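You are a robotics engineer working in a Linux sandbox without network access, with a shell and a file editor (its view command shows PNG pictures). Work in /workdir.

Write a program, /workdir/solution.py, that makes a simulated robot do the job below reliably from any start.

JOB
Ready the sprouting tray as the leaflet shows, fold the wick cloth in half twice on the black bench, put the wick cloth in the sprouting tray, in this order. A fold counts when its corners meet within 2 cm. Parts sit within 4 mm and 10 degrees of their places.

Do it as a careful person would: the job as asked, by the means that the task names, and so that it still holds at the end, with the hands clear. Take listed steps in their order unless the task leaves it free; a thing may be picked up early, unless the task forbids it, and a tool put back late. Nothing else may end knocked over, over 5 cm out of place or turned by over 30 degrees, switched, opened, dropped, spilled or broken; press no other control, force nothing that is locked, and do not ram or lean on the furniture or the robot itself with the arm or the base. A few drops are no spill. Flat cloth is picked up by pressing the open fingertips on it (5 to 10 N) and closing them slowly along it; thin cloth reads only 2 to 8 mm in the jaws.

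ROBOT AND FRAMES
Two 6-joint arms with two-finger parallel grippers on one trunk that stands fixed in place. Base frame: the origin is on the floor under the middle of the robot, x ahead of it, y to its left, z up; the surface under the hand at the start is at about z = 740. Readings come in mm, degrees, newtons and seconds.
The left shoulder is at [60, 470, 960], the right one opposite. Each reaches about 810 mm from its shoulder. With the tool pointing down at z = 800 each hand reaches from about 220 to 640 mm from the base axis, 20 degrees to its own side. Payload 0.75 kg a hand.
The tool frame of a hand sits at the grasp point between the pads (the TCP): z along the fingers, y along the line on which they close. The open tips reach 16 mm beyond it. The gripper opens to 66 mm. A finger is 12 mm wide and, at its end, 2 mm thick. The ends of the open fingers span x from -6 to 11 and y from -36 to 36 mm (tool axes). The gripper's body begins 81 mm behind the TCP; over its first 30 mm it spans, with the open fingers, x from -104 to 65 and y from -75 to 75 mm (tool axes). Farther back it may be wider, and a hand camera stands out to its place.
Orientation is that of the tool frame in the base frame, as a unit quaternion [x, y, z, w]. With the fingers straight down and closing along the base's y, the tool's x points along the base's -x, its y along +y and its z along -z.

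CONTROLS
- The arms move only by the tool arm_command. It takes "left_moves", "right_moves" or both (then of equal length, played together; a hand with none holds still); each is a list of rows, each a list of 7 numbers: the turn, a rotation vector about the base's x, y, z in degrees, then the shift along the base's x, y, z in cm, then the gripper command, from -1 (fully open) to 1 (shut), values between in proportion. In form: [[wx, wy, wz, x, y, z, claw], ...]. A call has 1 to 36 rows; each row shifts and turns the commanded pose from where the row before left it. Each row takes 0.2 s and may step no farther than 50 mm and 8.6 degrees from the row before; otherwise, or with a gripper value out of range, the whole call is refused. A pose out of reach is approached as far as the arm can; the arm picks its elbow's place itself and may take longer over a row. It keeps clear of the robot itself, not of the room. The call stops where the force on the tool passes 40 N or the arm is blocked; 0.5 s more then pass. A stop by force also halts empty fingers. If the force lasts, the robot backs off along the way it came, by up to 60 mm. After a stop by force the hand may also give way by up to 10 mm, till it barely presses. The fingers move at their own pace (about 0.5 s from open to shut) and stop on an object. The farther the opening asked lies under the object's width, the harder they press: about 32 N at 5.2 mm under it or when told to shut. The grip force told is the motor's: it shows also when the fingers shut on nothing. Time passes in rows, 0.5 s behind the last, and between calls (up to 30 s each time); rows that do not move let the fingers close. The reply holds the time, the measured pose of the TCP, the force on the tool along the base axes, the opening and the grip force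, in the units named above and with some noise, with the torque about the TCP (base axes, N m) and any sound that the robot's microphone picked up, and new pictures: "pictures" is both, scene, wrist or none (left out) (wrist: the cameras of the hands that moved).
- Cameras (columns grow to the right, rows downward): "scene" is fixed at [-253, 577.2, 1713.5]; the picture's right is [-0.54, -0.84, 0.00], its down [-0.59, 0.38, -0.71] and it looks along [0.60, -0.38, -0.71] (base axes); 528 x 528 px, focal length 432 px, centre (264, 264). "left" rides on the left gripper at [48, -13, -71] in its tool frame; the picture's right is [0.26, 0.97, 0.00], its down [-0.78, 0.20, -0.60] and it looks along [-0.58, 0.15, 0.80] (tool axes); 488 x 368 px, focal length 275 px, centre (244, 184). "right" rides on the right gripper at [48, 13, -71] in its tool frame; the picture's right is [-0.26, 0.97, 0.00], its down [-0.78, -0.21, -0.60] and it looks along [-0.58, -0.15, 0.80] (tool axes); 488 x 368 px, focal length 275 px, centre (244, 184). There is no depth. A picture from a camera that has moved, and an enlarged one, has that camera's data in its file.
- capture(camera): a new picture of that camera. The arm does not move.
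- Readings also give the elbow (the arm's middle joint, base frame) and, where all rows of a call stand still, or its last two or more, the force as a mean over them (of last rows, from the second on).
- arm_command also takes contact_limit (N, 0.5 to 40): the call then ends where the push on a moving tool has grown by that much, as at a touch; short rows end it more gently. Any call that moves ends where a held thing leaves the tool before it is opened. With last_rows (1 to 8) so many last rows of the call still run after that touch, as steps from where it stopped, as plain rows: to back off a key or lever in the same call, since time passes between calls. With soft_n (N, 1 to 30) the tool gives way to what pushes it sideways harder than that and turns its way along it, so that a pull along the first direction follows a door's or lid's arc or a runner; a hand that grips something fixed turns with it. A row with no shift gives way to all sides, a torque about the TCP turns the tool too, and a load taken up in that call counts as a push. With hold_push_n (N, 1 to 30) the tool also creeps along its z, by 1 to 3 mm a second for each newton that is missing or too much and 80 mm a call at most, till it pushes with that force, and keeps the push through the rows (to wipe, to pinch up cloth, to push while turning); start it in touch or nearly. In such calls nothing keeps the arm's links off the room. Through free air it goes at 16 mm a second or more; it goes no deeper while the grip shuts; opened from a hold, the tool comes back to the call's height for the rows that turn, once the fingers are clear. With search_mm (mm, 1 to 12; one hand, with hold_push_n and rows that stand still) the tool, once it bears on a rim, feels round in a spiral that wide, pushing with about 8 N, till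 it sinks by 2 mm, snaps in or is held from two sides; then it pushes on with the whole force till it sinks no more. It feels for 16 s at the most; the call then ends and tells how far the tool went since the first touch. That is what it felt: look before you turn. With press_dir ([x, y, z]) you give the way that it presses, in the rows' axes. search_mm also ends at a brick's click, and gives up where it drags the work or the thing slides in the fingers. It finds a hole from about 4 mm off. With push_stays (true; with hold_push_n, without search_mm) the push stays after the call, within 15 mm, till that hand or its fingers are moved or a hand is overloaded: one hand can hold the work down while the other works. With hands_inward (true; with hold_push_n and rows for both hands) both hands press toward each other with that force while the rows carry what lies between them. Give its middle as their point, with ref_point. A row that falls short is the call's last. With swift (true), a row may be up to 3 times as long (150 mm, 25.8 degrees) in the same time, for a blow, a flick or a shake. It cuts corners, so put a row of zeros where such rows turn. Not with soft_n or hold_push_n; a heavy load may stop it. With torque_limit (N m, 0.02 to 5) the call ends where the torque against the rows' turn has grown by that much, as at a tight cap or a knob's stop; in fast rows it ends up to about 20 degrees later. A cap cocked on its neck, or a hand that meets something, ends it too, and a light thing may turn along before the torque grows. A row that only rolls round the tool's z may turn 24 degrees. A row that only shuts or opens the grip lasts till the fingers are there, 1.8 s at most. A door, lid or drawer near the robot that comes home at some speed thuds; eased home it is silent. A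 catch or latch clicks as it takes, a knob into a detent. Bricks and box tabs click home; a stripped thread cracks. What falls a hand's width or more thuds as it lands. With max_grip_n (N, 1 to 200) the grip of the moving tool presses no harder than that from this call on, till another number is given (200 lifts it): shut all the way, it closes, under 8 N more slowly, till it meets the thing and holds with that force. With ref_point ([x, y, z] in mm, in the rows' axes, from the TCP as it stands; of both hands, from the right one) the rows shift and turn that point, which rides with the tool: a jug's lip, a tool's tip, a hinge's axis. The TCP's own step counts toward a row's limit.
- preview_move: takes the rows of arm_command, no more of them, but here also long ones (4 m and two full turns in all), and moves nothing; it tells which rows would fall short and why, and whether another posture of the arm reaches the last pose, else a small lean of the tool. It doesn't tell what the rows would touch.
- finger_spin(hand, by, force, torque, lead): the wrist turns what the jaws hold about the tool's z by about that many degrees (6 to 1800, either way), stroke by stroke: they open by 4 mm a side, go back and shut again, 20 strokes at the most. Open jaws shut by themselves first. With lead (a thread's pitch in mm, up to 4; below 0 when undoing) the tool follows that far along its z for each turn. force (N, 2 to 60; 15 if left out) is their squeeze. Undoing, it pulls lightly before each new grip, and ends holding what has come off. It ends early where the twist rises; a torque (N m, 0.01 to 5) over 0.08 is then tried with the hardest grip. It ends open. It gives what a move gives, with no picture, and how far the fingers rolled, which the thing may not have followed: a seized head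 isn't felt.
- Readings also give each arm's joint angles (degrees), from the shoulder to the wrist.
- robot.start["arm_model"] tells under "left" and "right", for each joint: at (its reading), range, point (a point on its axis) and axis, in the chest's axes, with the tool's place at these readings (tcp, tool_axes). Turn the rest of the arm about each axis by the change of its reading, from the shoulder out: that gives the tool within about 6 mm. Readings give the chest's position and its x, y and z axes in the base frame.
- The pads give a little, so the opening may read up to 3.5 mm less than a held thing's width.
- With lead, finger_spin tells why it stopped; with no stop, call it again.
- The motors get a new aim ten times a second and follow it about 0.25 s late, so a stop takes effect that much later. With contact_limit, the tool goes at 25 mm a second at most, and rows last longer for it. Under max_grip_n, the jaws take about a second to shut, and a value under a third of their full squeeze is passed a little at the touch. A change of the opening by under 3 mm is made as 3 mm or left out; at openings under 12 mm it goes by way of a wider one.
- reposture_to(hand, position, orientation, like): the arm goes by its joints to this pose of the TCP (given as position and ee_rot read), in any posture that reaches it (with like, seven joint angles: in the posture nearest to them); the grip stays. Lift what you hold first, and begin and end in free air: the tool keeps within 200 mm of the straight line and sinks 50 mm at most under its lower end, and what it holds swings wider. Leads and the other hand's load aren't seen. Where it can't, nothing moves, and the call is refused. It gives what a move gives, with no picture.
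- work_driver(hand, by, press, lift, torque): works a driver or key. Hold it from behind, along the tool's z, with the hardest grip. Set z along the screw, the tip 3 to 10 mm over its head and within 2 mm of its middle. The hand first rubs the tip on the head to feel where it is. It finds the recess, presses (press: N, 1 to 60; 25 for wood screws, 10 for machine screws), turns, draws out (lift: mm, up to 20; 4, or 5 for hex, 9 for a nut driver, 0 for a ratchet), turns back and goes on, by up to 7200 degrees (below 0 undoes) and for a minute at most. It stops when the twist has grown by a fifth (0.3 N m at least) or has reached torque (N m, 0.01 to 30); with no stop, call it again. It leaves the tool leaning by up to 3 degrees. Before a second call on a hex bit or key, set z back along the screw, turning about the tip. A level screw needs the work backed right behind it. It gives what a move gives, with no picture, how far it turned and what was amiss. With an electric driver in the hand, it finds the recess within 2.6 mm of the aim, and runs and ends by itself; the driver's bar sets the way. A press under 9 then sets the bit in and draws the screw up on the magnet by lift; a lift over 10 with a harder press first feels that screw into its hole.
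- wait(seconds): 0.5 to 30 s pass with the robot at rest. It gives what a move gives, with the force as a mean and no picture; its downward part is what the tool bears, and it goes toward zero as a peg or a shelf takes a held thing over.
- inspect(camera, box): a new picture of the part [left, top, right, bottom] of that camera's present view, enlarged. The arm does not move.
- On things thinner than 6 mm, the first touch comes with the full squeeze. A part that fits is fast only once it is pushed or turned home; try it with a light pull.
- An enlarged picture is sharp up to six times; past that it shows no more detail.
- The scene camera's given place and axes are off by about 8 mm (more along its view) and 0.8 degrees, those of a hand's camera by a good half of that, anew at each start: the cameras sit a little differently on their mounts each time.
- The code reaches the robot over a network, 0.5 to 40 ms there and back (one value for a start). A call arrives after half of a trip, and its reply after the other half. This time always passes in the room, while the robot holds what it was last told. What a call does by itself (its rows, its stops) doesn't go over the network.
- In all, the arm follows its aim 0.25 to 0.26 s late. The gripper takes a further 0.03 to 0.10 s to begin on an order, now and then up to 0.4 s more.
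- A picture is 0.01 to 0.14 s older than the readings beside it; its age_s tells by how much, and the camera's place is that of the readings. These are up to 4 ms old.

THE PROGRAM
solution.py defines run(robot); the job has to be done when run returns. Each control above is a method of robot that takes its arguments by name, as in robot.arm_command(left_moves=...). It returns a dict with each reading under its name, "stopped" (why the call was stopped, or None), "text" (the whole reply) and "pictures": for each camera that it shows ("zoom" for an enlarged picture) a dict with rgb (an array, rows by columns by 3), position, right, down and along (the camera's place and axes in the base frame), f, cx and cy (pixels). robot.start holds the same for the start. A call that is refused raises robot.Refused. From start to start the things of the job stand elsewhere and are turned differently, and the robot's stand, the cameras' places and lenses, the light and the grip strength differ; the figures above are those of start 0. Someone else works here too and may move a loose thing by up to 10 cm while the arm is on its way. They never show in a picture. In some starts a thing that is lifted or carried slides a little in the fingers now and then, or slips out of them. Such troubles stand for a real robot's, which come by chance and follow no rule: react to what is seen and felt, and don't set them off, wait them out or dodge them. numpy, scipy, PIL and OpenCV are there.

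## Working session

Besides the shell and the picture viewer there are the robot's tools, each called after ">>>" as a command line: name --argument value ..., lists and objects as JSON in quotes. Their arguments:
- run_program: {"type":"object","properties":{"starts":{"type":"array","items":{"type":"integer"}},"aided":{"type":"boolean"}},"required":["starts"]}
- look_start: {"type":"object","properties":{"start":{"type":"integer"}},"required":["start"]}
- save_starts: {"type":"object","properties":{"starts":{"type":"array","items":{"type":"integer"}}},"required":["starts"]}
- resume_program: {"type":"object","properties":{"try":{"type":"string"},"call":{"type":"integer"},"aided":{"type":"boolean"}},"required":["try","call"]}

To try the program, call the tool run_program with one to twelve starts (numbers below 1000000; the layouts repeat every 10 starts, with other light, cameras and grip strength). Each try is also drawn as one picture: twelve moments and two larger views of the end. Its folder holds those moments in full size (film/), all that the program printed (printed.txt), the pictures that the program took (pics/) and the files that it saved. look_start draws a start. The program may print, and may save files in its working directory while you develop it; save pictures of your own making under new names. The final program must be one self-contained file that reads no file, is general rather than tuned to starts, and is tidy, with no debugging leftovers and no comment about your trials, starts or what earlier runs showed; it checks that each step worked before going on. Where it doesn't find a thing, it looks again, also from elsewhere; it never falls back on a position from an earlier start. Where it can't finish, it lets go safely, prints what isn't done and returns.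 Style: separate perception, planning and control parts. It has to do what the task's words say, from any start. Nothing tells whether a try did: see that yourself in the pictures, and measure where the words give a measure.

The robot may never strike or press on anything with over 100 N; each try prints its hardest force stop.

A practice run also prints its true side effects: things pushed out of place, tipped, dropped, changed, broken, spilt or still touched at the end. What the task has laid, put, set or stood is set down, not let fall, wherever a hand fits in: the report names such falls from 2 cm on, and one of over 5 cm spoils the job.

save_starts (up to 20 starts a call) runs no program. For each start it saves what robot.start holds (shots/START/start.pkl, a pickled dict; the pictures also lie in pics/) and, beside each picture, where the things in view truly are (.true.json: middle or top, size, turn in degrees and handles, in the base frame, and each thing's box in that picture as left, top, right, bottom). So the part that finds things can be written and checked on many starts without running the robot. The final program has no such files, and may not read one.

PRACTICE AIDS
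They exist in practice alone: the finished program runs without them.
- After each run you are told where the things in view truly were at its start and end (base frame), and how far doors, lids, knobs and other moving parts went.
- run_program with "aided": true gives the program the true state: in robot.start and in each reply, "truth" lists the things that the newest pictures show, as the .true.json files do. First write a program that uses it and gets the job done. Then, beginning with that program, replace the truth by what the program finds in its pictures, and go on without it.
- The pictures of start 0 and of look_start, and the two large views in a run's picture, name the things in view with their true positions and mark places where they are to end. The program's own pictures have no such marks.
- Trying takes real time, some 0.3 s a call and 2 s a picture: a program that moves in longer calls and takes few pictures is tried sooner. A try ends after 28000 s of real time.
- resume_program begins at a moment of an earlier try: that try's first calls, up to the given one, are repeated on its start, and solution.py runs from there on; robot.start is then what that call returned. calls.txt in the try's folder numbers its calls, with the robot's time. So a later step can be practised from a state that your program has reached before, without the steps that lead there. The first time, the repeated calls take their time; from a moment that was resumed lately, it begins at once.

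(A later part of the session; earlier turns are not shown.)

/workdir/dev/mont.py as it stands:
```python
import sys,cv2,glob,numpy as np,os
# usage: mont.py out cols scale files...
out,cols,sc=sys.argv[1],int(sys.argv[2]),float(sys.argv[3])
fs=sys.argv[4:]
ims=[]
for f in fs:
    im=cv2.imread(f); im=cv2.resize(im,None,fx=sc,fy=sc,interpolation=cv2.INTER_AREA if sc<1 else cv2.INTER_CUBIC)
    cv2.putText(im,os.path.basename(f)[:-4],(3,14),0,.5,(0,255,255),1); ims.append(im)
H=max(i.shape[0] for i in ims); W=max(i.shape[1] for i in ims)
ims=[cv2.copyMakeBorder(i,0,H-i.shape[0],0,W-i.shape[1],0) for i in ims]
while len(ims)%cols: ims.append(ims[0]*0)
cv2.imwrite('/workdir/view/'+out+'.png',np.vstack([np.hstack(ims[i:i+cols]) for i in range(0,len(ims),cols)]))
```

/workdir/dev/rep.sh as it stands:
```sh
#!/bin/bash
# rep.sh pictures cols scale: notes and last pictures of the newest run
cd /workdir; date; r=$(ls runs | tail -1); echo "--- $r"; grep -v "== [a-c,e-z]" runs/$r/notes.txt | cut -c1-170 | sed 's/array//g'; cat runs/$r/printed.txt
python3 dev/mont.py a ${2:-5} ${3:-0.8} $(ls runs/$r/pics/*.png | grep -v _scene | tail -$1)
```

>>> resume_program --try "014_start3" --call 169 --aided true

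```text
start 3: the program ran to its end; ended at 335 s after 69 calls; force stops 0; side effects: none; picture: runs/060_start3/film.png
truly, at the start (base frame, mm): sprouting tray middle [488.0, -394.0, 753.0], turned -87.0 degrees; drip feeder middle [664.0, 218.0, 789.0], turned -105.0 degrees; dial thermometer middle [479.0, 269.0, 769.0], turned -105.0 degrees; name stake middle [571.0, 244.0, 774.0], turned -105.0 degrees; moisture meter middle [525.0, 256.0, 769.0], turned -105.0 degrees; drip feeder middle [618.0, 231.0, 789.0], turned -105.0 degrees; wick cloth middle [486.0, -56.0, 740.0], its own corners [[325.0, 97.0, 741.0], [333.0, -206.0, 741.0], [637.0, -203.0, 741.0], [629.0, 99.0, 741.0]], 100% lying open; black bench top [615.0, -95.0, 740.0], turned -90.0 degrees; sprouting tray top [466.0, -395.0, 744.0], turned -87.0 degrees
truly, at the end (base frame, mm): sprouting tray middle [486.0, -394.0, 753.0], turned -87.0 degrees; drip feeder middle [591.0, -296.0, 789.0], turned -86.0 degrees; dial thermometer middle [593.0, -342.0, 769.0], turned -86.0 degrees; name stake middle [596.0, -388.0, 774.0], turned -87.0 degrees; moisture meter middle [598.0, -434.0, 769.0], turned -88.0 degrees; drip feeder middle [601.0, -479.0, 789.0], turned -87.0 degrees; wick cloth middle [460.0, 43.0, 745.0], its own corners [[527.0, -43.0, 741.0], [504.0, -34.0, 744.0], [515.0, -38.0, 742.0], [516.0, -44.0, 741.0]], 28% lying open; black bench top [615.0, -95.0, 740.0], turned -90.0 degrees; sprouting tray top [465.0, -395.0, 744.0], turned -87.0 degrees; socket block middle [570.0, 246.0, 753.0], turned -105.0 degrees; leaflet middle [820.0, -319.0, 873.0], turned -84.0 degrees
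Traceback (most recent call last):
  File "solution.py", line 1881, in run
    steps[name]() if name in steps else globals()[name](job)
    ~~~~~~~~~~~^^
  File "solution.py", line 1797, in fold_again
    self.cloth = fold_second(self.body, self.cloth, self.bench_edge, self.fold_side())
                 ~~~~~~~~~~~^^^^^^^^^^^^^^^^^^^^^^^^^^^^^^^^^^^^^^^^^^^^^^^^^^^^^^^^^^
  File "solution.py", line 1724, in fold_second
    return find_folded_cloth(right, Cloth(level_frame(middle, yaw_of(cloth.pose) + 90.0), QUARTERED))
  File "solution.py", line 1529, in find_folded_cloth
    raise Trouble("the wick cloth was not found lying neatly folded")
<run_path>.Trouble: the wick cloth was not found lying neatly folded
```

```bash
cd /workdir && dev/rep.sh 35 7 0.6
```

```text
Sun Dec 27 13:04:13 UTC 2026
--- 060_start3
[171 238s]    TRUE [[322,93,741],[333,-206,741],[637,-202,741],[626,100,741]] top 743 open 1.00 spread 432
[171 238s] bench edge 269.50
[174 242s] cloth [482.8 -55.6 741.5] 2.21 1.00
[174 242s]   corner [325.   90.4 741.5] [323.7  96.7 741.5]
[174 242s]   corner [628.8 102.2 741.5] [630.1 105.5 741.5]
[174 242s]   hem [477.1  95.6 741.5]
[174 242s]   corner [ 336.8 -213.4  741.5] [ 333.4 -203.9  741.5]
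[174 242s]   corner [ 640.6 -201.6  741.5] [ 638.  -198.6  741.5]
[174 242s]   hem [ 485.8 -207.2  741.5]
[182 260s] pinched left [-2.   1.4 -1.4  0.2  0.2 -0.1] 4.40 [-2.6  2.6 10.7]
[182 260s] pinched right [ 0.6 -0.7 -1.2  0.  -0.1 -0.2] 5.20 [-0.2  0.8 10.4]
[184 270s] moved [ 2.7 -4.2 -7.8  0.3  2.9 -0.9] [ 3.3 -0.3  0.7 -2.7  0.1 -0.3]
[185 270s]    TRUE [[560,-58,753],[257,-46,761],[250,-46,760],[550,-68,761]] top 910 open 0.11 spread 310
[186 274s] moved [-1.7 -1.2 -3.6  0.   3.1 -0.1] [ 2.  -5.8 -6.  -3.2 -0.1 -0.4]
[187 274s]    TRUE [[550,-22,741],[248,-21,736],[242,-26,737],[544,-19,742]] top 758 open 0.52 spread 308
[191 279s]    TRUE [[550,-22,741],[248,-22,735],[243,-27,735],[544,-21,742]] top 755 open 0.54 spread 307
[192 279s] halved [391.4  47.8 741.5] 2.00 0.96
[193 279s] == done first 
[195 286s]   overhang left [242.1 124.1 741.5] 268.00 [286.  120.6 741.5] 25.87
[196 286s]   overhang right [241.2 -28.2 741.5] 265.00 [283.  -25.5 741.5] 23.79
[197 286s]   lean 42.00 3.00
[198 286s]    text: right hand would fall short: row 1 (row 1: the arm would meet the robot's body; short by 7.0 mm and 0.0 degrees; no clear posture reaches the last pos
[199 286s]   lean 42.00 0.00
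[201 292s] at [-7.8  1.8 -0.8  0.5  0.3 -1.2] [-10.9   8.7  11.7]
[202 292s]    TRUE [[550,-22,741],[248,-22,735],[243,-27,736],[544,-21,742]] top 755 open 0.54 spread 307
[202 292s] at [-13.8   1.5  -2.   -0.2   0.8   1.5] [-12.1 -13.4  13.8]
[204 294s] closed 2.00 [-0.5  0.2 -0.8  0.2 -0.1 -0.4]
[205 294s]    TRUE [[542,-22,741],[251,-11,754],[244,-12,758],[534,-23,741]] top 763 open 0.51 spread 298
[205 294s] closed 1.60 [-2.   3.7 -0.9  0.8  0.2  0.8]
[208 305s] moved [-2.2 -1.7 -5.2  2.   0.4 -1.1] [-3.2  3.1 -7.1 -2.5  0.4  0.5]
[209 305s]    TRUE [[531,-28,741],[466,8,850],[468,6,853],[520,-29,741]] top 859 open 0.28 spread 74
[211 305s]   far corner [535.9 130.9 741.5] [543.5 119.8 741.5] None
[211 305s]   far corner [535.  -15.2 741.5] [530.1 -26.5 741.5] None
[212 308s] moved [-3.   0.3 -8.2  2.1  0.9 -1.1] [-4.3  3.2 -6.6 -2.4  0.5  0.8]
[213 308s]    TRUE [[531,-27,741],[507,-3,769],[509,-5,772],[520,-29,741]] top 773 open 0.27 spread 34
[219 322s]    text: right hand out of reach, approached as far as the arm can: row 4 (row 4: joint 6 at its end (1 is at the shoulder); short by 3.0 mm and 4.0 degrees)
[220 323s]    text: right hand out of reach, approached as far as the arm can: row 1 (row 1: joint 6 at its end (1 is at the shoulder); short by 6.0 mm and 5.0 degrees)
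[221 324s]    text: right hand out of reach, approached as far as the arm can: row 1 (row 1: joint 6 at its end (1 is at the shoulder); short by 7.0 mm and 8.0 degrees)
[222 324s]    text: right hand out of reach, approached as far as the arm can: row 1 (row 1: joint 6 at its end (1 is at the shoulder); short by 5.0 mm and 7.0 degrees)
[223 324s]    TRUE [[527,-43,741],[504,-34,744],[515,-38,742],[516,-44,741]] top 767 open 0.28 spread 25
[223 324s] folded [446.6  44.6 741.5] 81.75 0.00
[224 325s]    text: right hand out of reach, approached as far as the arm can: row 1 (row 1: joint 6 at its end (1 is at the shoulder); short by 7.0 mm and 2.0 degrees)
[225 326s]    text: right hand out of reach, approached as far as the arm can: row 1 (row 1: joint 6 at its end (1 is at the shoulder); short by 11.0 mm and 7.0 degrees)
[226 327s]    text: right hand out of reach, approached as far as the arm can: row 1 (row 1: joint 6 at its end (1 is at the shoulder); short by 10.0 mm and 6.0 degrees)
[227 328s]    text: right hand out of reach, approached as far as the arm can: row 1 (row 1: joint 6 at its end (1 is at the shoulder); short by 12.0 mm and 8.0 degrees)
[228 328s] folded [449.   64.6 741.5] 74.29 0.00
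[229 329s]    text: right hand out of reach, approached as far as the arm can: row 1 (row 1: joint 6 at its end (1 is at the shoulder); short by 6.0 mm and 2.0 degrees)
[230 330s]    text: right hand out of reach, approached as far as the arm can: row 1 (row 1: joint 6 at its end (1 is at the shoulder); short by 11.0 mm and 7.0 degrees)
[231 331s]    text: right hand out of reach, approached as far as the arm can: row 1 (row 1: joint 6 at its end (1 is at the shoulder); short by 10.0 mm and 7.0 degrees)
[232 331s]    text: right hand out of reach, approached as far as the arm can: row 1 (row 1: joint 6 at its end (1 is at the shoulder); short by 12.0 mm and 8.0 degrees)
[233 331s] folded [449.   64.6 741.5] 74.29 0.00
[234 333s]    text: right hand out of reach, approached as far as the arm can: row 1 (row 1: joint 6 at its end (1 is at the shoulder); short by 8.0 mm and 2.0 degrees)
[235 333s]    text: right hand out of reach, approached as far as the arm can: row 1 (row 1: joint 6 at its end (1 is at the shoulder); short by 14.0 mm and 7.0 degrees)
[236 334s]    text: right hand out of reach, approached as far as the arm can: row 1 (row 1: joint 6 at its end (1 is at the shoulder); short by 12.0 mm and 7.0 degrees)
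[237 335s]    text: right hand out of reach, approached as far as the arm can: row 1 (row 1: joint 6 at its end (1 is at the shoulder); short by 14.0 mm and 8.0 degrees)
[238 335s] folded [446.2  45.  741.5] 77.62 0.00
Traceback (most recent call last):
  File "solution.py", line 1881, in run
    steps[name]() if name in steps else globals()[name](job)
    ~~~~~~~~~~~^^
  File "solution.py", line 1797, in fold_again
    self.cloth = fold_second(self.body, self.cloth, self.bench_edge, self.fold_side())
                 ~~~~~~~~~~~^^^^^^^^^^^^^^^^^^^^^^^^^^^^^^^^^^^^^^^^^^^^^^^^^^^^^^^^^^
  File "solution.py", line 1724, in fold_second
    return find_folded_cloth(right, Cloth(level_frame(middle, yaw_of(cloth.pose) + 90.0), QUARTERED))
  File "solution.py", line 1529, in find_folded_cloth
    raise Trouble("the wick cloth was not found lying neatly folded")
<run_path>.Trouble: the wick cloth was not found lying neatly folded
```

View /workdir/view/a.png

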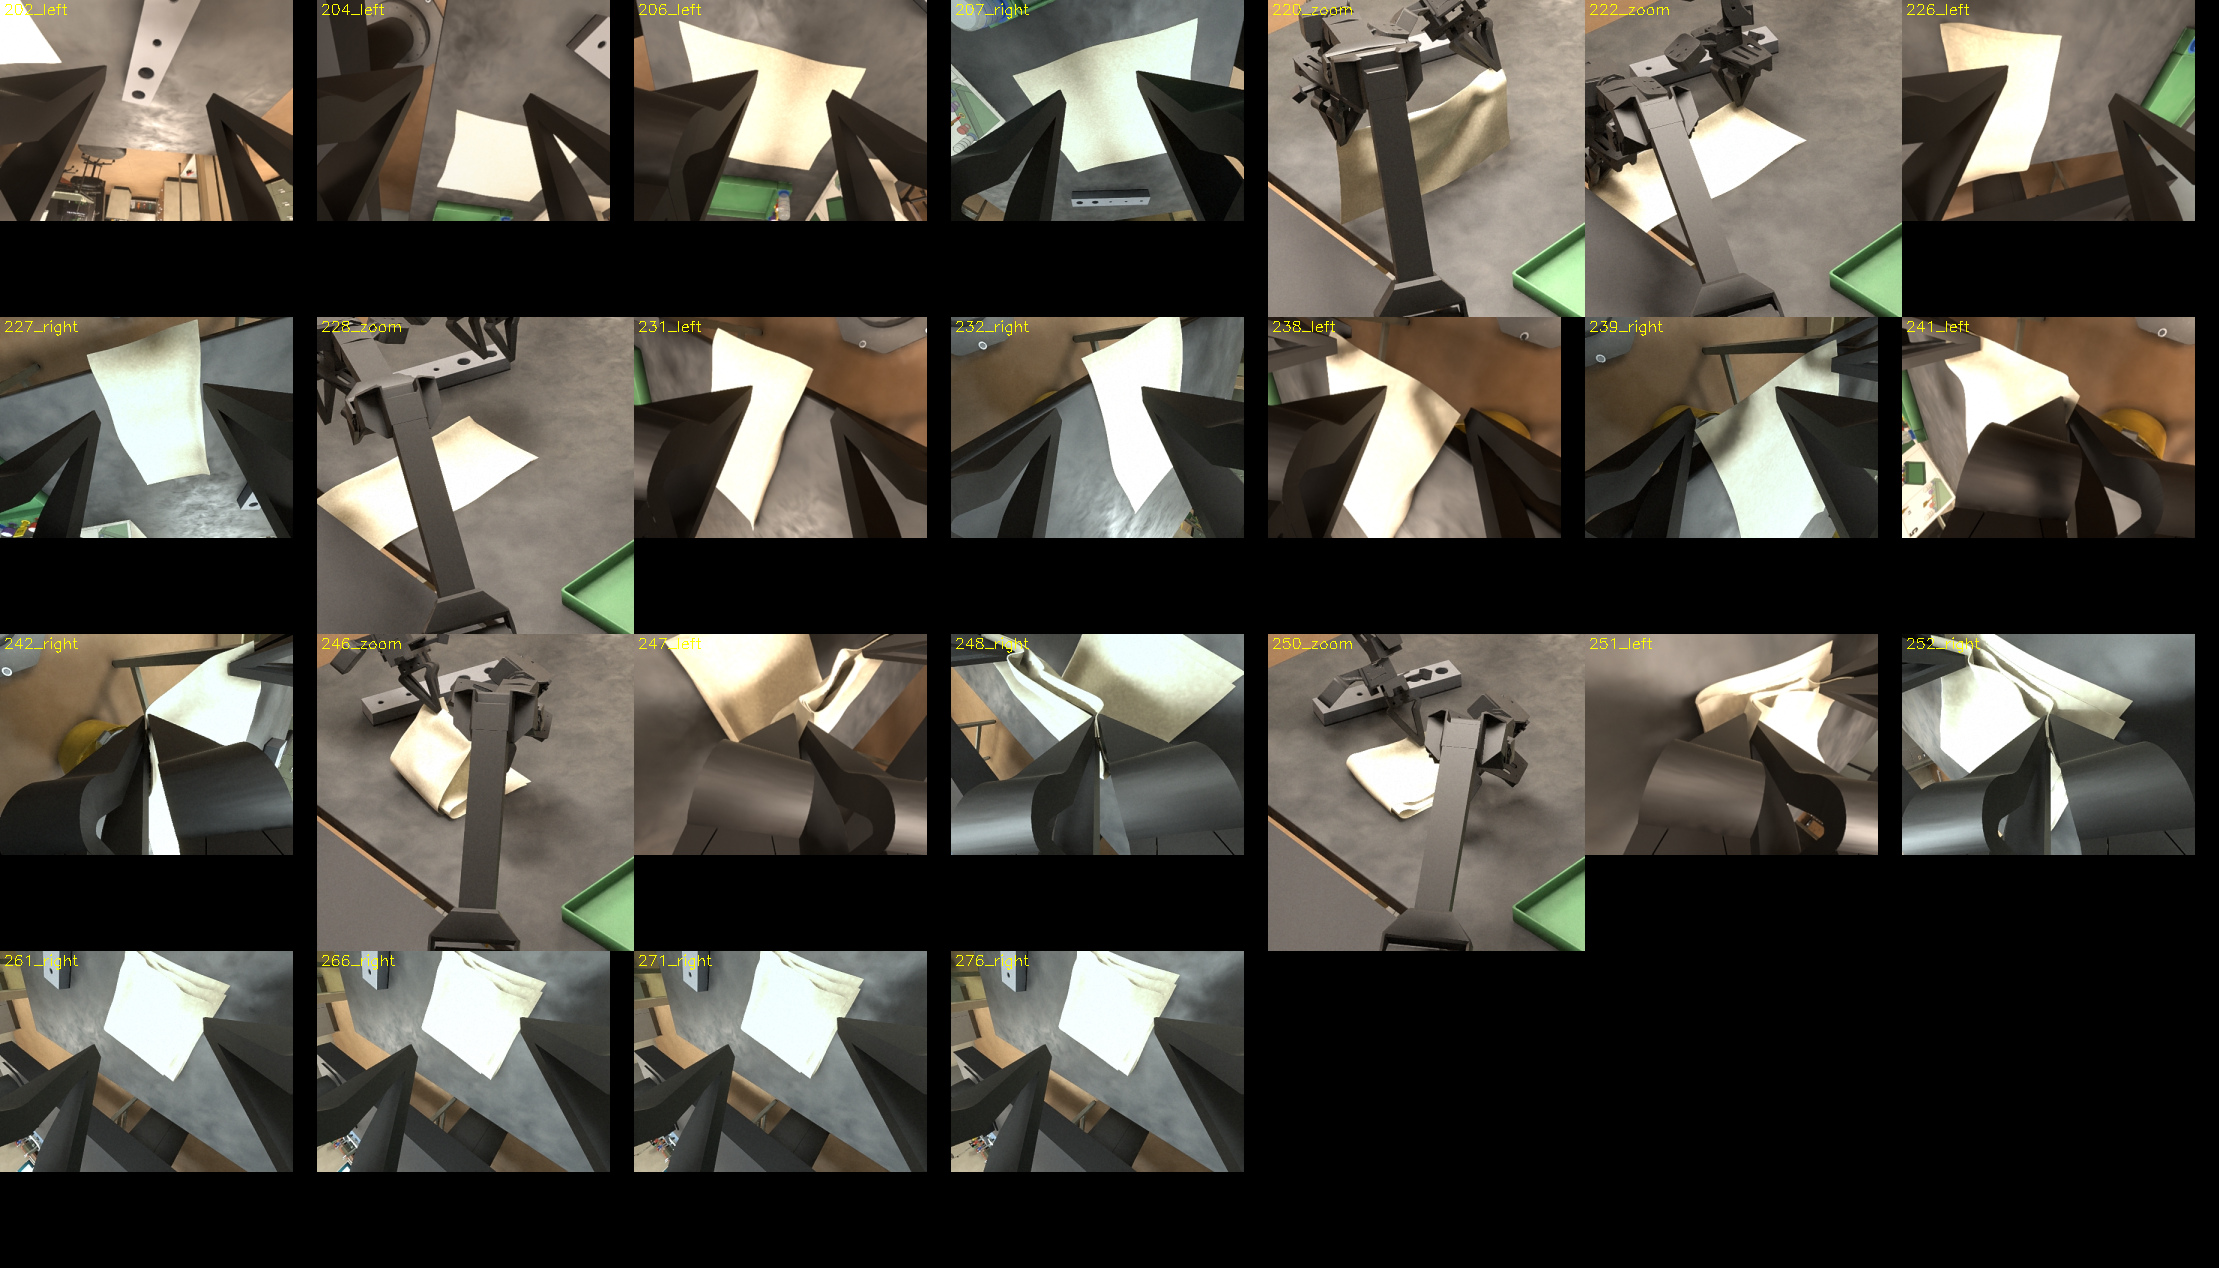

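```bash
cd /workdir && cat src/60_plan.py && cat src/50_control.py
```

```text
# ============================================================================
# Planning: poses for looking, gripping and travelling
# ============================================================================

TRAVEL_Z = 930.0        # the fingertips clear everything but the leaflet at this height


def bearing(hand, point):
    return azimuth_of(np.asarray(point) - hand.model.shoulder)


def aimed(point, azimuth, tilt, offset=FINGERTIP):
    """The tool pose that puts a point of the tool frame on a point of the room."""
    return tool_pose(point, azimuth, tilt) @ frame(None, -np.asarray(offset, float))


def easy_tilt(hand, places, least, most, offset=FINGERTIP):
    """The least tilt with which the hand reaches each (point, azimuth) with a well bent elbow."""
    for tilt in np.arange(least, most + 0.1):
        spare = min(hand.model.spare_reach(aimed(point, azimuth, tilt, offset)) for point, azimuth in places)
        if spare > 60.0:
            break
    if spare < 5.0:
        raise Trouble(f"the {hand.side} hand cannot reach {np.round(places[0][0])}")
    return tilt


def view_pose(hand, point, azimuth, tilt, offset):
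    """A pose from which the camera sees the point at the given place of the tool frame."""
    for _ in range(12):
        pose = aimed(point, azimuth, tilt, offset)
        if hand.model.spare_reach(pose) > 10.0:
            break
        tilt, offset = min(tilt + 3.0, 40.0), np.add(offset, [-4.0, 0.0, 4.0])
    return pose


def within_reach(hand, pose):
    """The pose, drawn toward the shoulder as far as is needed."""
    missing = 8.0 - hand.model.spare_reach(pose)
    return shifted(pose, -heading(bearing(hand, pose[:3, 3])) * 1.1 * max(missing, 0.0))


def leaned(pose, vector):
    return turned(pose, vector, carry(pose, FINGERTIP))


def eased(hand, pose, toward, spare=15.0):
    """The pose, with the wrist swung about the fingertips toward a direction as far as is needed to reach it."""
    for angle in range(60):
        trial = leaned(pose, np.cross(UP, unit(toward)) * angle)
        if hand.model.spare_reach(trial) > spare:
            break
    return trial


def raised(hand, pose, z):
    """The pose with the fingertips at least that high."""
    return within_reach(hand, shifted(pose, UP * max(0.0, z - carry(pose, FINGERTIP)[2])))


def backed(pose, distance):
    return pose @ frame(None, [0.0, 0.0, -distance])


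def twist(hand, pose):
    """The azimuth of the pose once it is set upright, within half a turn of the way that the arm points."""
    x, _, z = pose[:3, :3].T
    forward = bearing(hand, pose[:3, 3] - hand.model.hand_length * z)
    return forward + wrap(azimuth_of(z * x[2] / (z[2] - 1.0) - x) - forward)


def over(hand, pose, z=TRAVEL_Z):
    """A route to the pose that crosses the bench at that height, and turns the wrist the way that it can go."""
    start, end = raised(hand, hand.pose, z), raised(hand, pose, z)
    middle = nudged(start, difference(end, start) / 2)
    if abs(twist(hand, end) - twist(hand, start)) > 120.0:
        middle = within_reach(hand, tool_pose(middle[:3, 3], (twist(hand, start) + twist(hand, end)) / 2, 0.0))
    return [start, middle, end, pose]


def rest_pose(hand):
    return tool_pose(hand.model.shoulder + [330.0, -70.0 * hand.sign, 40.0], -10.0 * hand.sign, 0.0)


# ============================================================================
# Control: moving the hands
# ============================================================================

PLAY = np.array([0.27, 0.72, 0.38, 0.15, 0.18, 0.1])     # a joint's lag behind its command, by friction
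STIFFNESS = np.array([0.75, 4.0, 3.5, 0.18, 0.65, 0.18])  # N m per degree
FAST, STEADY, SLOW = 38.0, 18.0, 6.0                      # mm per row
SHUT = 0.0
OUT_OF_REACH = "out of reach"


def span(a, b):
    """How far apart two poses are, with a degree counting as 5.5 mm."""
    step = difference(b, a)
    return max(np.linalg.norm(step[:3]), 5.5 * np.linalg.norm(step[3:]), 1e-3)


def spaced(routes, speed):
    """Poses, one for each row, along routes that are travelled together with a gentle start and stop."""
    legs = np.max([[span(a, b) for a, b in zip(route, route[1:])] for route in routes], 0)
    marks = np.r_[0.0, np.cumsum(legs)]
    count = int(np.ceil(marks[-1] / speed)) + (marks[-1] > 0.6 * speed) + (marks[-1] > 3 * speed)
    pace = np.minimum(np.minimum(np.arange(count) + 0.7, count - 0.5 - np.arange(count)) / 2.0, 1.0)
    rows = [[] for _ in routes]
    for done in np.cumsum(pace) / pace.sum() * marks[-1]:
        leg = min(np.searchsorted(marks, done) - 1, len(legs) - 1)
        for route, poses in zip(routes, rows):
            poses.append(nudged(route[leg], difference(route[leg + 1], route[leg]) * (done - marks[leg]) / legs[leg]))
    return rows


class Hand:
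    """One arm with its gripper and camera. All its poses are true ones, not readings."""

    def __init__(self, body, side):
        self.body, self.side = body, side
        self.sign = 1.0 if side == "left" else -1.0
        self.model = ArmModel(body.robot.start, side)
        self.slack = np.zeros(6)      # where in the friction's play each joint's command lies
        self.sag = np.zeros(6)        # what is added to the commands to bear the load
        self.strain = np.zeros(6)     # how far the commands lie beyond something that the hand presses on
        self.load = 0.0
        self.aperture = FULL_OPENING
        self.read(body.robot.start)

    def read(self, reply):
        rough = np.array(reply[self.side + "_joint angles"], float)[ArmModel.JOINTS]
        joints = self.model.refined(rough, stated_tool(reply, self.side))
        if self.strain.any():
            self.strain = self.strain - (joints - self.joints)
        self.joints = joints
        self.opening = float(reply[self.side + "_width"])
        self.force = np.array(reply[self.side + "_ft_force"], float)

    @property
    def pose(self):
        return self.model.true_pose(self.joints)

    @property
    def tip(self):
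        return carry(self.pose, FINGERTIP)

    def commands(self, poses):
        """Joint commands, from the present one on, that overcome friction and load along the poses."""
        joints, slack = self.joints, self.slack
        commands = [joints + slack + self.sag + self.strain]
        for pose in poses:
            previous, joints = joints, self.model.reading_for(pose, joints)
            slack = np.clip(slack + 8.0 * (joints - previous), -PLAY, PLAY)
            lever = np.degrees(self.model.forward(joints, True)[1][2]) / 1000.0
            self.sag = self.load * lever / STIFFNESS
            commands.append(joints + slack + self.sag)
        self.slack = slack
        return commands

    def can_follow(self, *poses):
        """Whether the robot would go through the poses, which it does not where it would come too near itself."""
        joints = [self.joints]
        for pose in poses:
            joints.append(self.model.reading_for(pose, joints[-1]))
        aims = [self.model.forward(each) for each in joints]
        rows = [self.body.row(difference(b, a), self.aperture) for a, b in zip(aims, aims[1:])]
        return "fall short" not in self.body.robot.preview_move(**{self.side + "_moves": rows})["text"]

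    def picture(self, data):
        picture = Picture(data, self.pose @ self.model.mount)
        picture.tool, picture.joints = self.pose, self.joints
        picture.hide_fingers(self.opening)
        return picture

    def look(self, window=None):
        """A new picture; with a window (left, top, right, bottom) an enlarged one."""
        if window is None:
            return self.picture(self.body.call("capture", camera=self.side)["pictures"][self.side])
        box = [int(edge) for edge in window]
        return self.picture(self.body.call("inspect", camera=self.side, box=box)["pictures"]["zoom"])

    def move(self, *poses, speed=FAST, **options):
        return self.body.move({self: poses}, speed, **options)

    def shift(self, vector, speed=STEADY, **options):
        return self.move(shifted(self.pose, vector), speed=speed, **options)

    def set_opening(self, opening, rows=1):
        self.body.set_openings({self: opening}, rows)

    def settle(self, pose, point=FINGERTIP, level=1.8, height=2.5):
        """Bring a point that rides with the tool to where it is in the pose; the wrist does the last of it."""
        goal = carry(pose, point)
        for attempt in range(6):
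            now = self.pose
            miss = goal - carry(now, point)
            askew = np.linalg.norm(difference(pose, now)[3:])
            lenience = 1.0 + 0.15 * attempt
            if abs(miss[2]) > height * lenience or np.linalg.norm(miss[:2]) > 4.0 or askew > 2.0 * lenience:
                stopped = self.move(pose, speed=STEADY)
            elif np.linalg.norm(miss[:2]) > level * lenience:
                wrist = now[:3, 3] - self.model.hand_length * now[:3, 2]
                lever = carry(now, point) - wrist
                step = np.r_[miss[:2], -(miss[:2] @ lever[:2]) / lever[2]]
                turn = np.degrees(np.cross(lever, step)) / (lever @ lever)
                stopped = self.move(turned(now, turn, wrist), speed=STEADY)
            else:
                return True
            if stopped:
                break
        return False


class Body:
    """Both hands, and the calls to the robot."""

    def __init__(self, robot):
        self.robot = robot
        self.hands = {side: Hand(self, side) for side in ("left", "right")}

    def call(self, control, **arguments):
        reply = getattr(self.robot, control)(**arguments)
        for hand in self.hands.values():
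            if hand.side + "_position" in reply:
                hand.read(reply)
        return reply

    def move(self, routes, speed=FAST, **options):
        """Move hands together through their poses, passing over rows that lie just out of reach.

        Returns why the move was stopped, or None.
        """
        tracks = dict(zip(routes, spaced([[hand.pose, *poses] for hand, poses in routes.items()], speed)))
        for _ in range(4):
            stopped = self.follow(tracks, **options)
            if stopped != OUT_OF_REACH:
                break
            gaps = sum(np.array([span(hand.pose, pose) for pose in poses]) for hand, poses in tracks.items())
            if gaps[-1] < 25.0:
                return None
            tracks = {hand: poses[min(gaps.argmin() + 2, len(poses) - 1):] for hand, poses in tracks.items()}
        return stopped

    def follow(self, tracks, pressing=False, opening=None, **options):
        """Move hands together through poses that lie a row apart, in free air or pressing on something.

        If an opening is given, the fingers go to it on the way.
        """
        before = {hand: (hand.joints, hand.slack) for hand in tracks}
        steps, goals = {}, {}
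        for hand, poses in tracks.items():
            commands = hand.commands(poses)
            goals[hand] = commands[-1] - hand.slack - hand.sag
            aims = [hand.model.forward(joints) for joints in commands]
            steps[hand] = np.array([difference(b, a) for a, b in zip(aims, aims[1:])])
        pieces = np.max([np.maximum(np.linalg.norm(s[:, :3], axis=1) / 49.0, np.linalg.norm(s[:, 3:], axis=1) / 8.4)
                         for s in steps.values()], 0).astype(int) + 1
        rows = {}
        for hand, some in steps.items():
            widths = np.linspace(hand.aperture, hand.aperture if opening is None else opening, pieces.sum() + 1)
            rows[hand] = list(map(self.row, np.repeat(some / pieces[:, None], pieces, 0), widths[1:]))
            hand.aperture = widths[-1]
        stopped = self.send(rows, **options)
        for hand, (joints, slack) in before.items():
            moved = hand.joints - joints
            short = np.zeros(6) if stopped else goals[hand] - hand.joints
            hand.strain = short * pressing
            stuck = (np.abs(moved) < 0.08) & (not pressing)
            hand.slack = np.where(stuck, np.clip(hand.slack + short, -0.85 * PLAY, 0.85 * PLAY), hand.slack)
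        return stopped

    def set_openings(self, openings, count=1):
        rows = {hand: [self.row(np.zeros(6), width) for width in np.linspace(hand.aperture, opening, count + 1)[1:]]
                for hand, opening in openings.items()}
        for hand, opening in openings.items():
            hand.aperture = opening
        self.send(rows)
        if any(opening == SHUT and hand.opening > 60 for hand, opening in openings.items()):
            self.call("wait", seconds=0.5)

    def pinch(self, hands, push):
        """Press the open fingertips on what is under them and close them slowly along it."""
        for _ in range(3):
            for hand in hands:
                hand.load = -push
            self.follow({hand: [hand.pose] * 2 for hand in hands}, pressing=True)
            count = max(int((max(hand.opening for hand in hands) - 14.0) / 7.0) + 1, 1)
            rows = {}
            for hand in hands:
                widths = np.linspace(hand.opening, min(hand.opening, 14.0), count + 1)[1:]
                rows[hand] = [self.row(np.zeros(6), width) for width in (*widths, SHUT)]
            stopped = self.send(rows)
            for hand in hands:
                hand.load, hand.aperture = 0.0, max(hand.opening, 12.0) if stopped else SHUT
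            if not stopped:
                return

    def send(self, rows, **options):
        for first in range(0, len(next(iter(rows.values()))), 36):
            moves = {hand.side + "_moves": some[first:first + 36] for hand, some in rows.items()}
            reply = self.call("arm_command", **moves, **options)
            stopped = reply["stopped"] or (OUT_OF_REACH if OUT_OF_REACH in reply["text"] else None)
            if stopped:
                for hand in rows:
                    hand.slack, hand.sag, hand.strain = np.zeros((3, 6))
                return stopped
        return None

    @staticmethod
    def row(step, opening):
        claw = np.clip(1.0 - 2.0 * opening / FULL_OPENING, -1.0, 1.0)
        return [float(value) for value in (*step[3:], *(step[:3] / 10.0), claw)]
```

```bash
cd /workdir/dev && cat m5.py m6.py m8.py; python3 m5.py 060_start3 169 | tail -22; python3 m6.py 060_start3 169 | tail -42 | head -28
```

```text
from util import *
run=sys.argv[1]; base=int(sys.argv[2])
M,_=ck_models(sys.argv[3] if len(sys.argv)>3 else '014_start3',sys.argv[4] if len(sys.argv)>4 else 'return')
C=calls(run)
for i,(n,k,o,p) in enumerate(C):
    if i and p and o['left_width']<10:
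        c=np.array([t for t in o['truth'] if t['name']=='wick cloth'][0]['own_corners'])
        out=[]
        for h in('left','right'):
            m=M[h]; q=m.solve(stated_tool(o,h),np.array(o[h+'_joint angles'])[m.JOINTS]); T=m.true_pose(q)
            out+=[carry(T,FINGERTIP).round(),T[:3,2].round(2),round(m.spare_reach(T))]
            if h=='left': out.append((carry(inverse(T),c[[0,3]])-FINGERTIP).round().tolist())
        print(i+base,*out)
from util import *
run=sys.argv[1]; base=int(sys.argv[2])
M,_=ck_models(sys.argv[3] if len(sys.argv)>3 else '014_start3',sys.argv[4] if len(sys.argv)>4 else 'return')
C=calls(run)
for i,(n,k,o,p) in enumerate(C):
    if n=='arm_command':
        out=[]
        for h in('left','right'):
            m=M[h]; q=m.solve(stated_tool(o,h),np.array(o[h+'_joint angles'])[m.JOINTS]); T=m.true_pose(q)
            out+=[carry(T,FINGERTIP).round(1),q.round(),np.round(o[h+'_ft_force']),o[h+'_width']]
        print(i+base,o['time_s'],*[str(x).replace('. ',' ').replace('.]',']').replace('  ',' ') for x in out])
from util import *
run=sys.argv[1]; base=int(sys.argv[2])
C=calls(run); M,_=ck_models('014_start3','return')
for h in('left','right'):
    m=M[h]; cmd=None
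    for i,(n,k,o,p) in enumerate(C):
        if n!='arm_command' or h+'_moves' not in k: continue
        T=stated_tool(o,h)
        if cmd is None: cmd=T
        else:
            for r in k[h+'_moves']: cmd=nudged(cmd,np.r_[np.array(r[3:6])*10,r[:3]])
        q=np.array(o[h+'_joint angles'])[m.JOINTS]
        print(h,i+base,difference(cmd,T).round(1),(m.solve(cmd,q)-m.solve(T,q)).round(1),round(m.spare_reach(T)),round(m.spare_reach(cmd)),o[h+'_ft_force'])
185 [546. -54. 888.] [ 0.13 -0.7  -0.71] 11 [[-3.0, -92.0, 100.0], [-12.0, -79.0, 100.0]] [262. -51. 897.] [-0.   -0.05 -1.  ] 107
187 [533. 117. 746.] [-0.04 -0.07 -1.  ] 13 [[18.0, 138.0, 13.0], [12.0, 135.0, 12.0]] [252. 111. 743.] [ 0.    0.15 -0.99] 16
205 [258. 103. 742.] [ 0.05 -0.67 -0.75] 196 [[-280.0, -91.0, 98.0], [-272.0, -92.0, 98.0]] [254.   4. 739.] [-0.01  0.68 -0.73] 164
206 [258. 103. 742.] [ 0.05 -0.67 -0.75] 196 [[-280.0, -91.0, 98.0], [-272.0, -92.0, 98.0]] [254.   4. 739.] [-0.01  0.68 -0.73] 164
209 [466. 103. 837.] [-0.02 -0.62 -0.79] 133 [[80.0, -14.0, 155.0], [72.0, -6.0, 156.0]] [463.  20. 832.] [-0.01  0.61 -0.79] 63
210 [466. 103. 837.] [-0.02 -0.62 -0.79] 133 [[80.0, -14.0, 155.0], [72.0, -6.0, 156.0]] [463.  20. 832.] [-0.01  0.61 -0.79] 63
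211 [466. 103. 837.] [-0.02 -0.62 -0.79] 133 [[80.0, -14.0, 155.0], [72.0, -6.0, 156.0]] [463.  20. 832.] [-0.01  0.61 -0.79] 63
213 [518.  96. 754.] [-0.02 -0.61 -0.79] 67 [[54.0, 72.0, 85.0], [45.0, 79.0, 86.0]] [504.  11. 752.] [-0.01  0.61 -0.79] 25
214 [518.  96. 754.] [-0.02 -0.61 -0.79] 67 [[54.0, 72.0, 85.0], [45.0, 79.0, 86.0]] [504.  11. 752.] [-0.01  0.61 -0.79] 25
215 [518.  96. 754.] [-0.02 -0.61 -0.79] 67 [[54.0, 72.0, 85.0], [45.0, 79.0, 86.0]] [504.  11. 752.] [-0.01  0.61 -0.79] 25
170 238.0 [310.9 241.7 909 ] [ 42  3 113  2 65 -50] [ 2 -1 3] 65.6 [ 387.5 -397.9 998.7] [ 12 -4 103 -1 81 -1] [ 2 -0 -0] 38.8
172 241.7 [481.1 127.5 923.7] [ 39 42 48  1 91 -52] [-11  8 -2] 45.6 [ 480.9 -229.1 920.2] [ 30 29 72 -0 81 -63] [-9 -4 -1] 46.0
175 245.7 [472.6 85.3 774.1] [ 43 55 53  1 72 -47] [-8 8 2] 45.6 [ 486.2 -198.1 774.4] [ 33 42 78 -1 60 -63] [-2 -3 2] 46.0
176 247.5 [478.1 87.3 751.3] [ 43 58 51  1 71 -47] [-10  8  4] 45.6 [ 484.1 -198.7 753.2] [ 33 45 77 -2 59 -61] [-7 -4 3] 46.0
177 248.2 [478.1 85.6 751.1] [ 43 59 51  1 71 -47] [-10  9  3] 45.6 [ 484.3 -198.4 753.2] [ 33 45 77 -2 59 -61] [-5 -5 3] 46.0
178 249.0 [478.3 85.4 751.2] [ 43 59 50  1 71 -47] [-10  8  3] 45.6 [ 483.8 -196.9 753.2] [ 33 45 77 -1 59 -61] [-7 -6 3] 46.0
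179 249.7 [478.4 85.4 751.2] [ 43 59 50  1 71 -47] [-10  8  1] 45.6 [ 485.8 -195.5 752.9] [ 33 45 77 -1 58 -62] [-7 -5 2] 46.0
180 250.9 [476.8 86.5 743.5] [ 43 59 51  1 70 -47] [ 2 -1 3] 45.6 [ 486.2 -197  742.1] [ 33 46 77 -2 57 -61] [-7 -4 3] 46.0
181 251.8 [475.8 87.3 741.1] [ 43 59 52  1 70 -47] [ 7 -5 10] 45.6 [ 486.3 -197.2 741.3] [ 33 47 77 -1 57 -62] [4 3 8] 45.6
182 259.6 [475.3 87 741.1] [ 43 59 52  1 70 -47] [-3 3 11] 4.4 [ 486.2 -197.9 741.3] [ 33 47 77 -1 57 -62] [-0 1 10] 5.2
183 267.6 [538.8  6.4 895.6] [ 38  53  39  22  65 -139] [-12  9 -0] 1.6 [267.3 -30.6 902.6] [65 31 72 -2 80 53] [-4 -9 -1] 2.0
184 269.6 [545.6 -54.2 888.3] [ 39  60  33  35  55 -154] [-14 10  1] 1.2 [261.7 -51 897.2] [64 27 80 -2 77 61] [ 5 10 -1] 2.0
186 273.5 [532.6 116.9 745.8] [ 35  64  41  5  75 -147] [-2 1 1] 1.6 [252.1 111.4 743.3] [70 63 43 2 66 66] [-0 2 5] 1.6
188 274.5 [531.1 119.8 743.8] [ 35  64  41  5  76 -147] [-13  9  2] 24.4 [251.6 111.5 742.3] [70 63 43 2 66 66] [ 0 -3 2] 24.0
189 277.0 [532.5 118.4 808.9] [ 35  65  27  7  91 -146] [ 3 -1 -4] 24.4 [254.4 107.4 806.6] [70 61 34 1 80 67] [ 1 2 -3] 24.0
190 278.8 [542.7 51.7 889.3] [ 36  52  40  16  72 -148] [ 15 -11  1] 66.0 [257.3 56.8 890.6] [69 49 43 -1 90 65] [ 4 14 -1] 66.0
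194 286.3 [252.9 146.8 803.1] [ 43 15 136 85 29 -36] [1 0 2] 52.0 [255.9 -62 797.3] [ 53 23 124 94 24 -38] [-2 0 2] 52.0
200 289.7 [247 133.6 744.9] [ 47 28 139 131 33 -80] [-1 2 4] 52.0 [245.7 -30 743.3] [ 58 35 119 117 25 -58] [-1 -4 6] 52.0
201 292.1 [250.9 104.5 742.1] [ 50 30 133 126 30 -73] [-11  9 12] 51.6 [241.8  1.9 738 ] [ 60 38 112 108 23 -48] [-12 -13 14] 51.6
204 294.0 [258.5 102.9 742.2] [ 50 30 132 127 30 -73] [-3 2 3] 2.0 [253.8  4.4 739.3] [ 59 39 111 109 24 -50] [-2 -0 2] 1.6
207 302.2 [420.9 103.1 856 ] [ 28 29 106 79 47 74] [-5 4 2] 2.0 [417.4 18.1 851.8] [42 38 88 75 39 87] [-6 -4 2] 1.6
208 305.2 [466 102.9 837.3] [ 30 35 89 49 48 134] [-7 4 1] 2.0 [463.5 20.5 832.4] [ 42 48 64 38 49 154] [-7 -7 1] 1.6
212 308.3 [518.2 95.6 753.6] [ 28 52 73 49 48 147] [-9 3 3] 2.0 [503.7 10.8 752.2] [ 38 62 53 40 49 163] [-10 -6  5] 1.6
216 310.7 [517.1 95.3 753.9] [ 28 53 72 49 49 147] [-4 2 1] 16.0 [506.4  9.4 751.7] [ 38 62 53 40 49 163] [-6 -4 3] 16.0
217 313.7 [514.2 133.8 803.8] [ 24 44 77 44 55 150] [ 5 -2 -6] 16.0 [501.2 -24.7 799.6] [ 36 52 61 36 53 165] [ 9 8 -3] 16.0
218 320.5 [389.9 397.3 997.1] [ 12 -0 100  1 84  1] [ 8 -2 2] 16.0 [501.4 -25.5 800.7] [ 36 52 61 36 53 165] [ 7 6 -4] 16.0
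219 322.1 [389.6 397.4 997 ] [ 12 -0 100  1 84  1] [ 7 -3 1] 16.0 [506.3 -27 882.6] [ 36 45 58 32 60 174] [12 6 -2] 66.0
220 322.9 [389.5 397.4 997 ] [ 12 -0 100  1 84  1] [ 6 -2 1] 16.0 [505.8 -27.9 883.2] [ 36 45 58 32 60 174] [12 8 -2] 66.0
```

```bash
cd /workdir && python3 dev/mont.py a 3 1.5 runs/060_start3/pics/23[89]_*.png runs/060_start3/pics/24[1278]_*.png; sed -n 1,125p src/10_model.py
```

```text
# ============================================================================
# The robot's model: kinematics and the errors of its readings
# ============================================================================

FULL_OPENING = 66.0
FINGERTIP = np.array([3.0, 0.0, 15.5])      # middle of the fingers' end, tool frame
PAD = np.array([2.0, 0.0, 5.0])             # where the pads bear on a part


class ArmModel:
    """Tells where a hand and its camera truly are, given what the motors read."""

    JOINTS = [0, 1, 3, 4, 5, 6]
    OFFSET_SPREAD = np.array([0.7, 2.0, 2.0, 2.5, 3.0, 2.5])
    BEND_SPREAD = np.array([1.0, 1.0])
    MOUNT_TURN_SPREAD = 0.3

    def __init__(self, start, side):
        data = start["arm_model"][side]
        chest = np.array(start["chest position"], float)
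        self.home = np.array(data["at"], float)[self.JOINTS]
        self.limits = np.array(data["range"], float)[self.JOINTS]
        self.points = np.array(data["point"], float)[self.JOINTS] + chest
        self.axes = unit(np.array(data["axis"], float)[self.JOINTS])
        axes = Rotation.from_matrix(np.array(data["tool_axes"]).T).as_matrix()
        self.tool = frame(axes, data["tcp"] + chest)
        self.shoulder = self.points[1]
        self.hand_length = np.linalg.norm(self.tool[:3, 3] - self.points[4])
        upper = self.points[2] - self.shoulder
        self.upper_length = np.linalg.norm(upper)
        self.fore_length = np.linalg.norm(self.points[4] - self.points[2])
        self.least_rise = np.radians(90.0 - angle_between(upper, UP) - (self.limits[1, 1] - self.home[1]))
        self.errors = np.zeros(8)
        self.mount = np.eye(4)

    def forward(self, joints, with_jacobian=False):
        pose, axes, points = np.eye(4), [], []
        for axis, point, angle in zip(self.axes, self.points, joints - self.home):
            axes.append(pose[:3, :3] @ axis)
            points.append(carry(pose, point))
            turn = rotation(axis * angle)
            pose = pose @ frame(turn, point - turn @ point)
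        pose = pose @ self.tool
        if not with_jacobian:
            return pose
        linear = np.radians(np.cross(axes, pose[:3, 3] - points))
        return pose, np.vstack([linear.T, np.transpose(axes)])

    def solve(self, pose, joints):
        """The joint angles for a pose, in the posture nearest to the given one."""
        weights = np.array([1.0, 1.0, 1.0, 3.0, 3.0, 3.0])
        joints = np.array(joints, float)
        for _ in range(60):
            now, jacobian = self.forward(joints, True)
            miss = difference(pose, now) * weights
            if np.abs(miss).max() < 0.01:
                break
            jacobian = jacobian * weights[:, None]
            step = np.linalg.solve(jacobian.T @ jacobian + 0.01 * np.eye(6), jacobian.T @ miss)
            joints += step * min(1.0, 12.0 / np.abs(step).max())
        return joints

    def refined(self, joints, pose):
        """Joint angles that agree best with their own rounded readings and with the tool's."""
        now, jacobian = self.forward(joints, True)
        weights = np.array([0.5, 0.5, 0.5, 0.7, 0.7, 0.7])
        jacobian = jacobian * weights[:, None]
        return joints + np.linalg.solve(jacobian.T @ jacobian + np.eye(6), jacobian.T @ (difference(pose, now) * weights))

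    def joint_errors(self, joints, errors):
        """Fixed offsets, and the bend of shoulder and elbow under their weight."""
        upper = np.sin(np.radians(joints[1] + 11.0))
        fore = np.sin(np.radians(joints[1] + joints[2]))
        bend = np.zeros(6)
        bend[1] = errors[6] * (0.6 * upper + 0.4 * fore)
        bend[2] = errors[7] * fore
        return errors[:6] + bend

    def true_pose(self, joints, errors=None):
        errors = self.errors if errors is None else errors
        return self.forward(joints + self.joint_errors(joints, errors))

    def reading_for(self, pose, joints):
        """The joint readings at which the tool truly has this pose."""
        true = self.solve(pose, joints + self.joint_errors(joints, self.errors))
        for _ in range(2):
            joints = true - self.joint_errors(joints, self.errors)
        return joints

    def spare_reach(self, pose):
        """How much farther the arm could stretch with the tool in this pose."""
        wrist = pose[:3, 3] - self.hand_length * pose[:3, 2] - self.shoulder
        out = np.hypot(*wrist[:2])
        rise = max(np.arctan2(wrist[2], out), self.least_rise)
        return self.fore_length - np.hypot(out - self.upper_length * np.cos(rise),
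                                           wrist[2] - self.upper_length * np.sin(rise))

    def calibrate(self, sightings):
        """Fit the errors to sightings of one thing that stands still on the bench.

        Returns the thing's pose and the worst remaining misfit, in standard deviations.
        """
        play = np.diag(np.array([0.8, 0.8, 0.8, 0.2, 0.2, 0.2]) ** 2)
        whiten = [np.linalg.cholesky(np.linalg.inv(s.covariance + play)).T for s in sightings]
        seen = [inverse(s.picture.camera) @ s.pose for s in sightings]
        last = sightings[-1].pose
        spread = np.r_[self.OFFSET_SPREAD, self.BEND_SPREAD, [self.MOUNT_TURN_SPREAD] * 3]

        def turned_mount(x):
            return frame(rotation(x[8:11]), FINGERTIP) @ frame(None, -FINGERTIP) @ self.mount

        def thing(x):
            return level_frame([last[0, 3] + x[11], last[1, 3] + x[12], BENCH_Z], yaw_of(last) + x[13])

        def misfit(x):
            mount, place = turned_mount(x), thing(x)
            parts = [w @ difference(self.true_pose(s.picture.joints, x[:8]) @ mount @ relative, place)
                     for s, relative, w in zip(sightings, seen, whiten)]
            return np.concatenate(parts + [x[:11] / spread])

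        best = least_squares(misfit, np.r_[self.errors, np.zeros(6)], loss="soft_l1", f_scale=2.0)
        self.errors, self.mount = best.x[:8], turned_mount(best.x)
        return thing(best.x), float(np.abs(best.fun).max())
```

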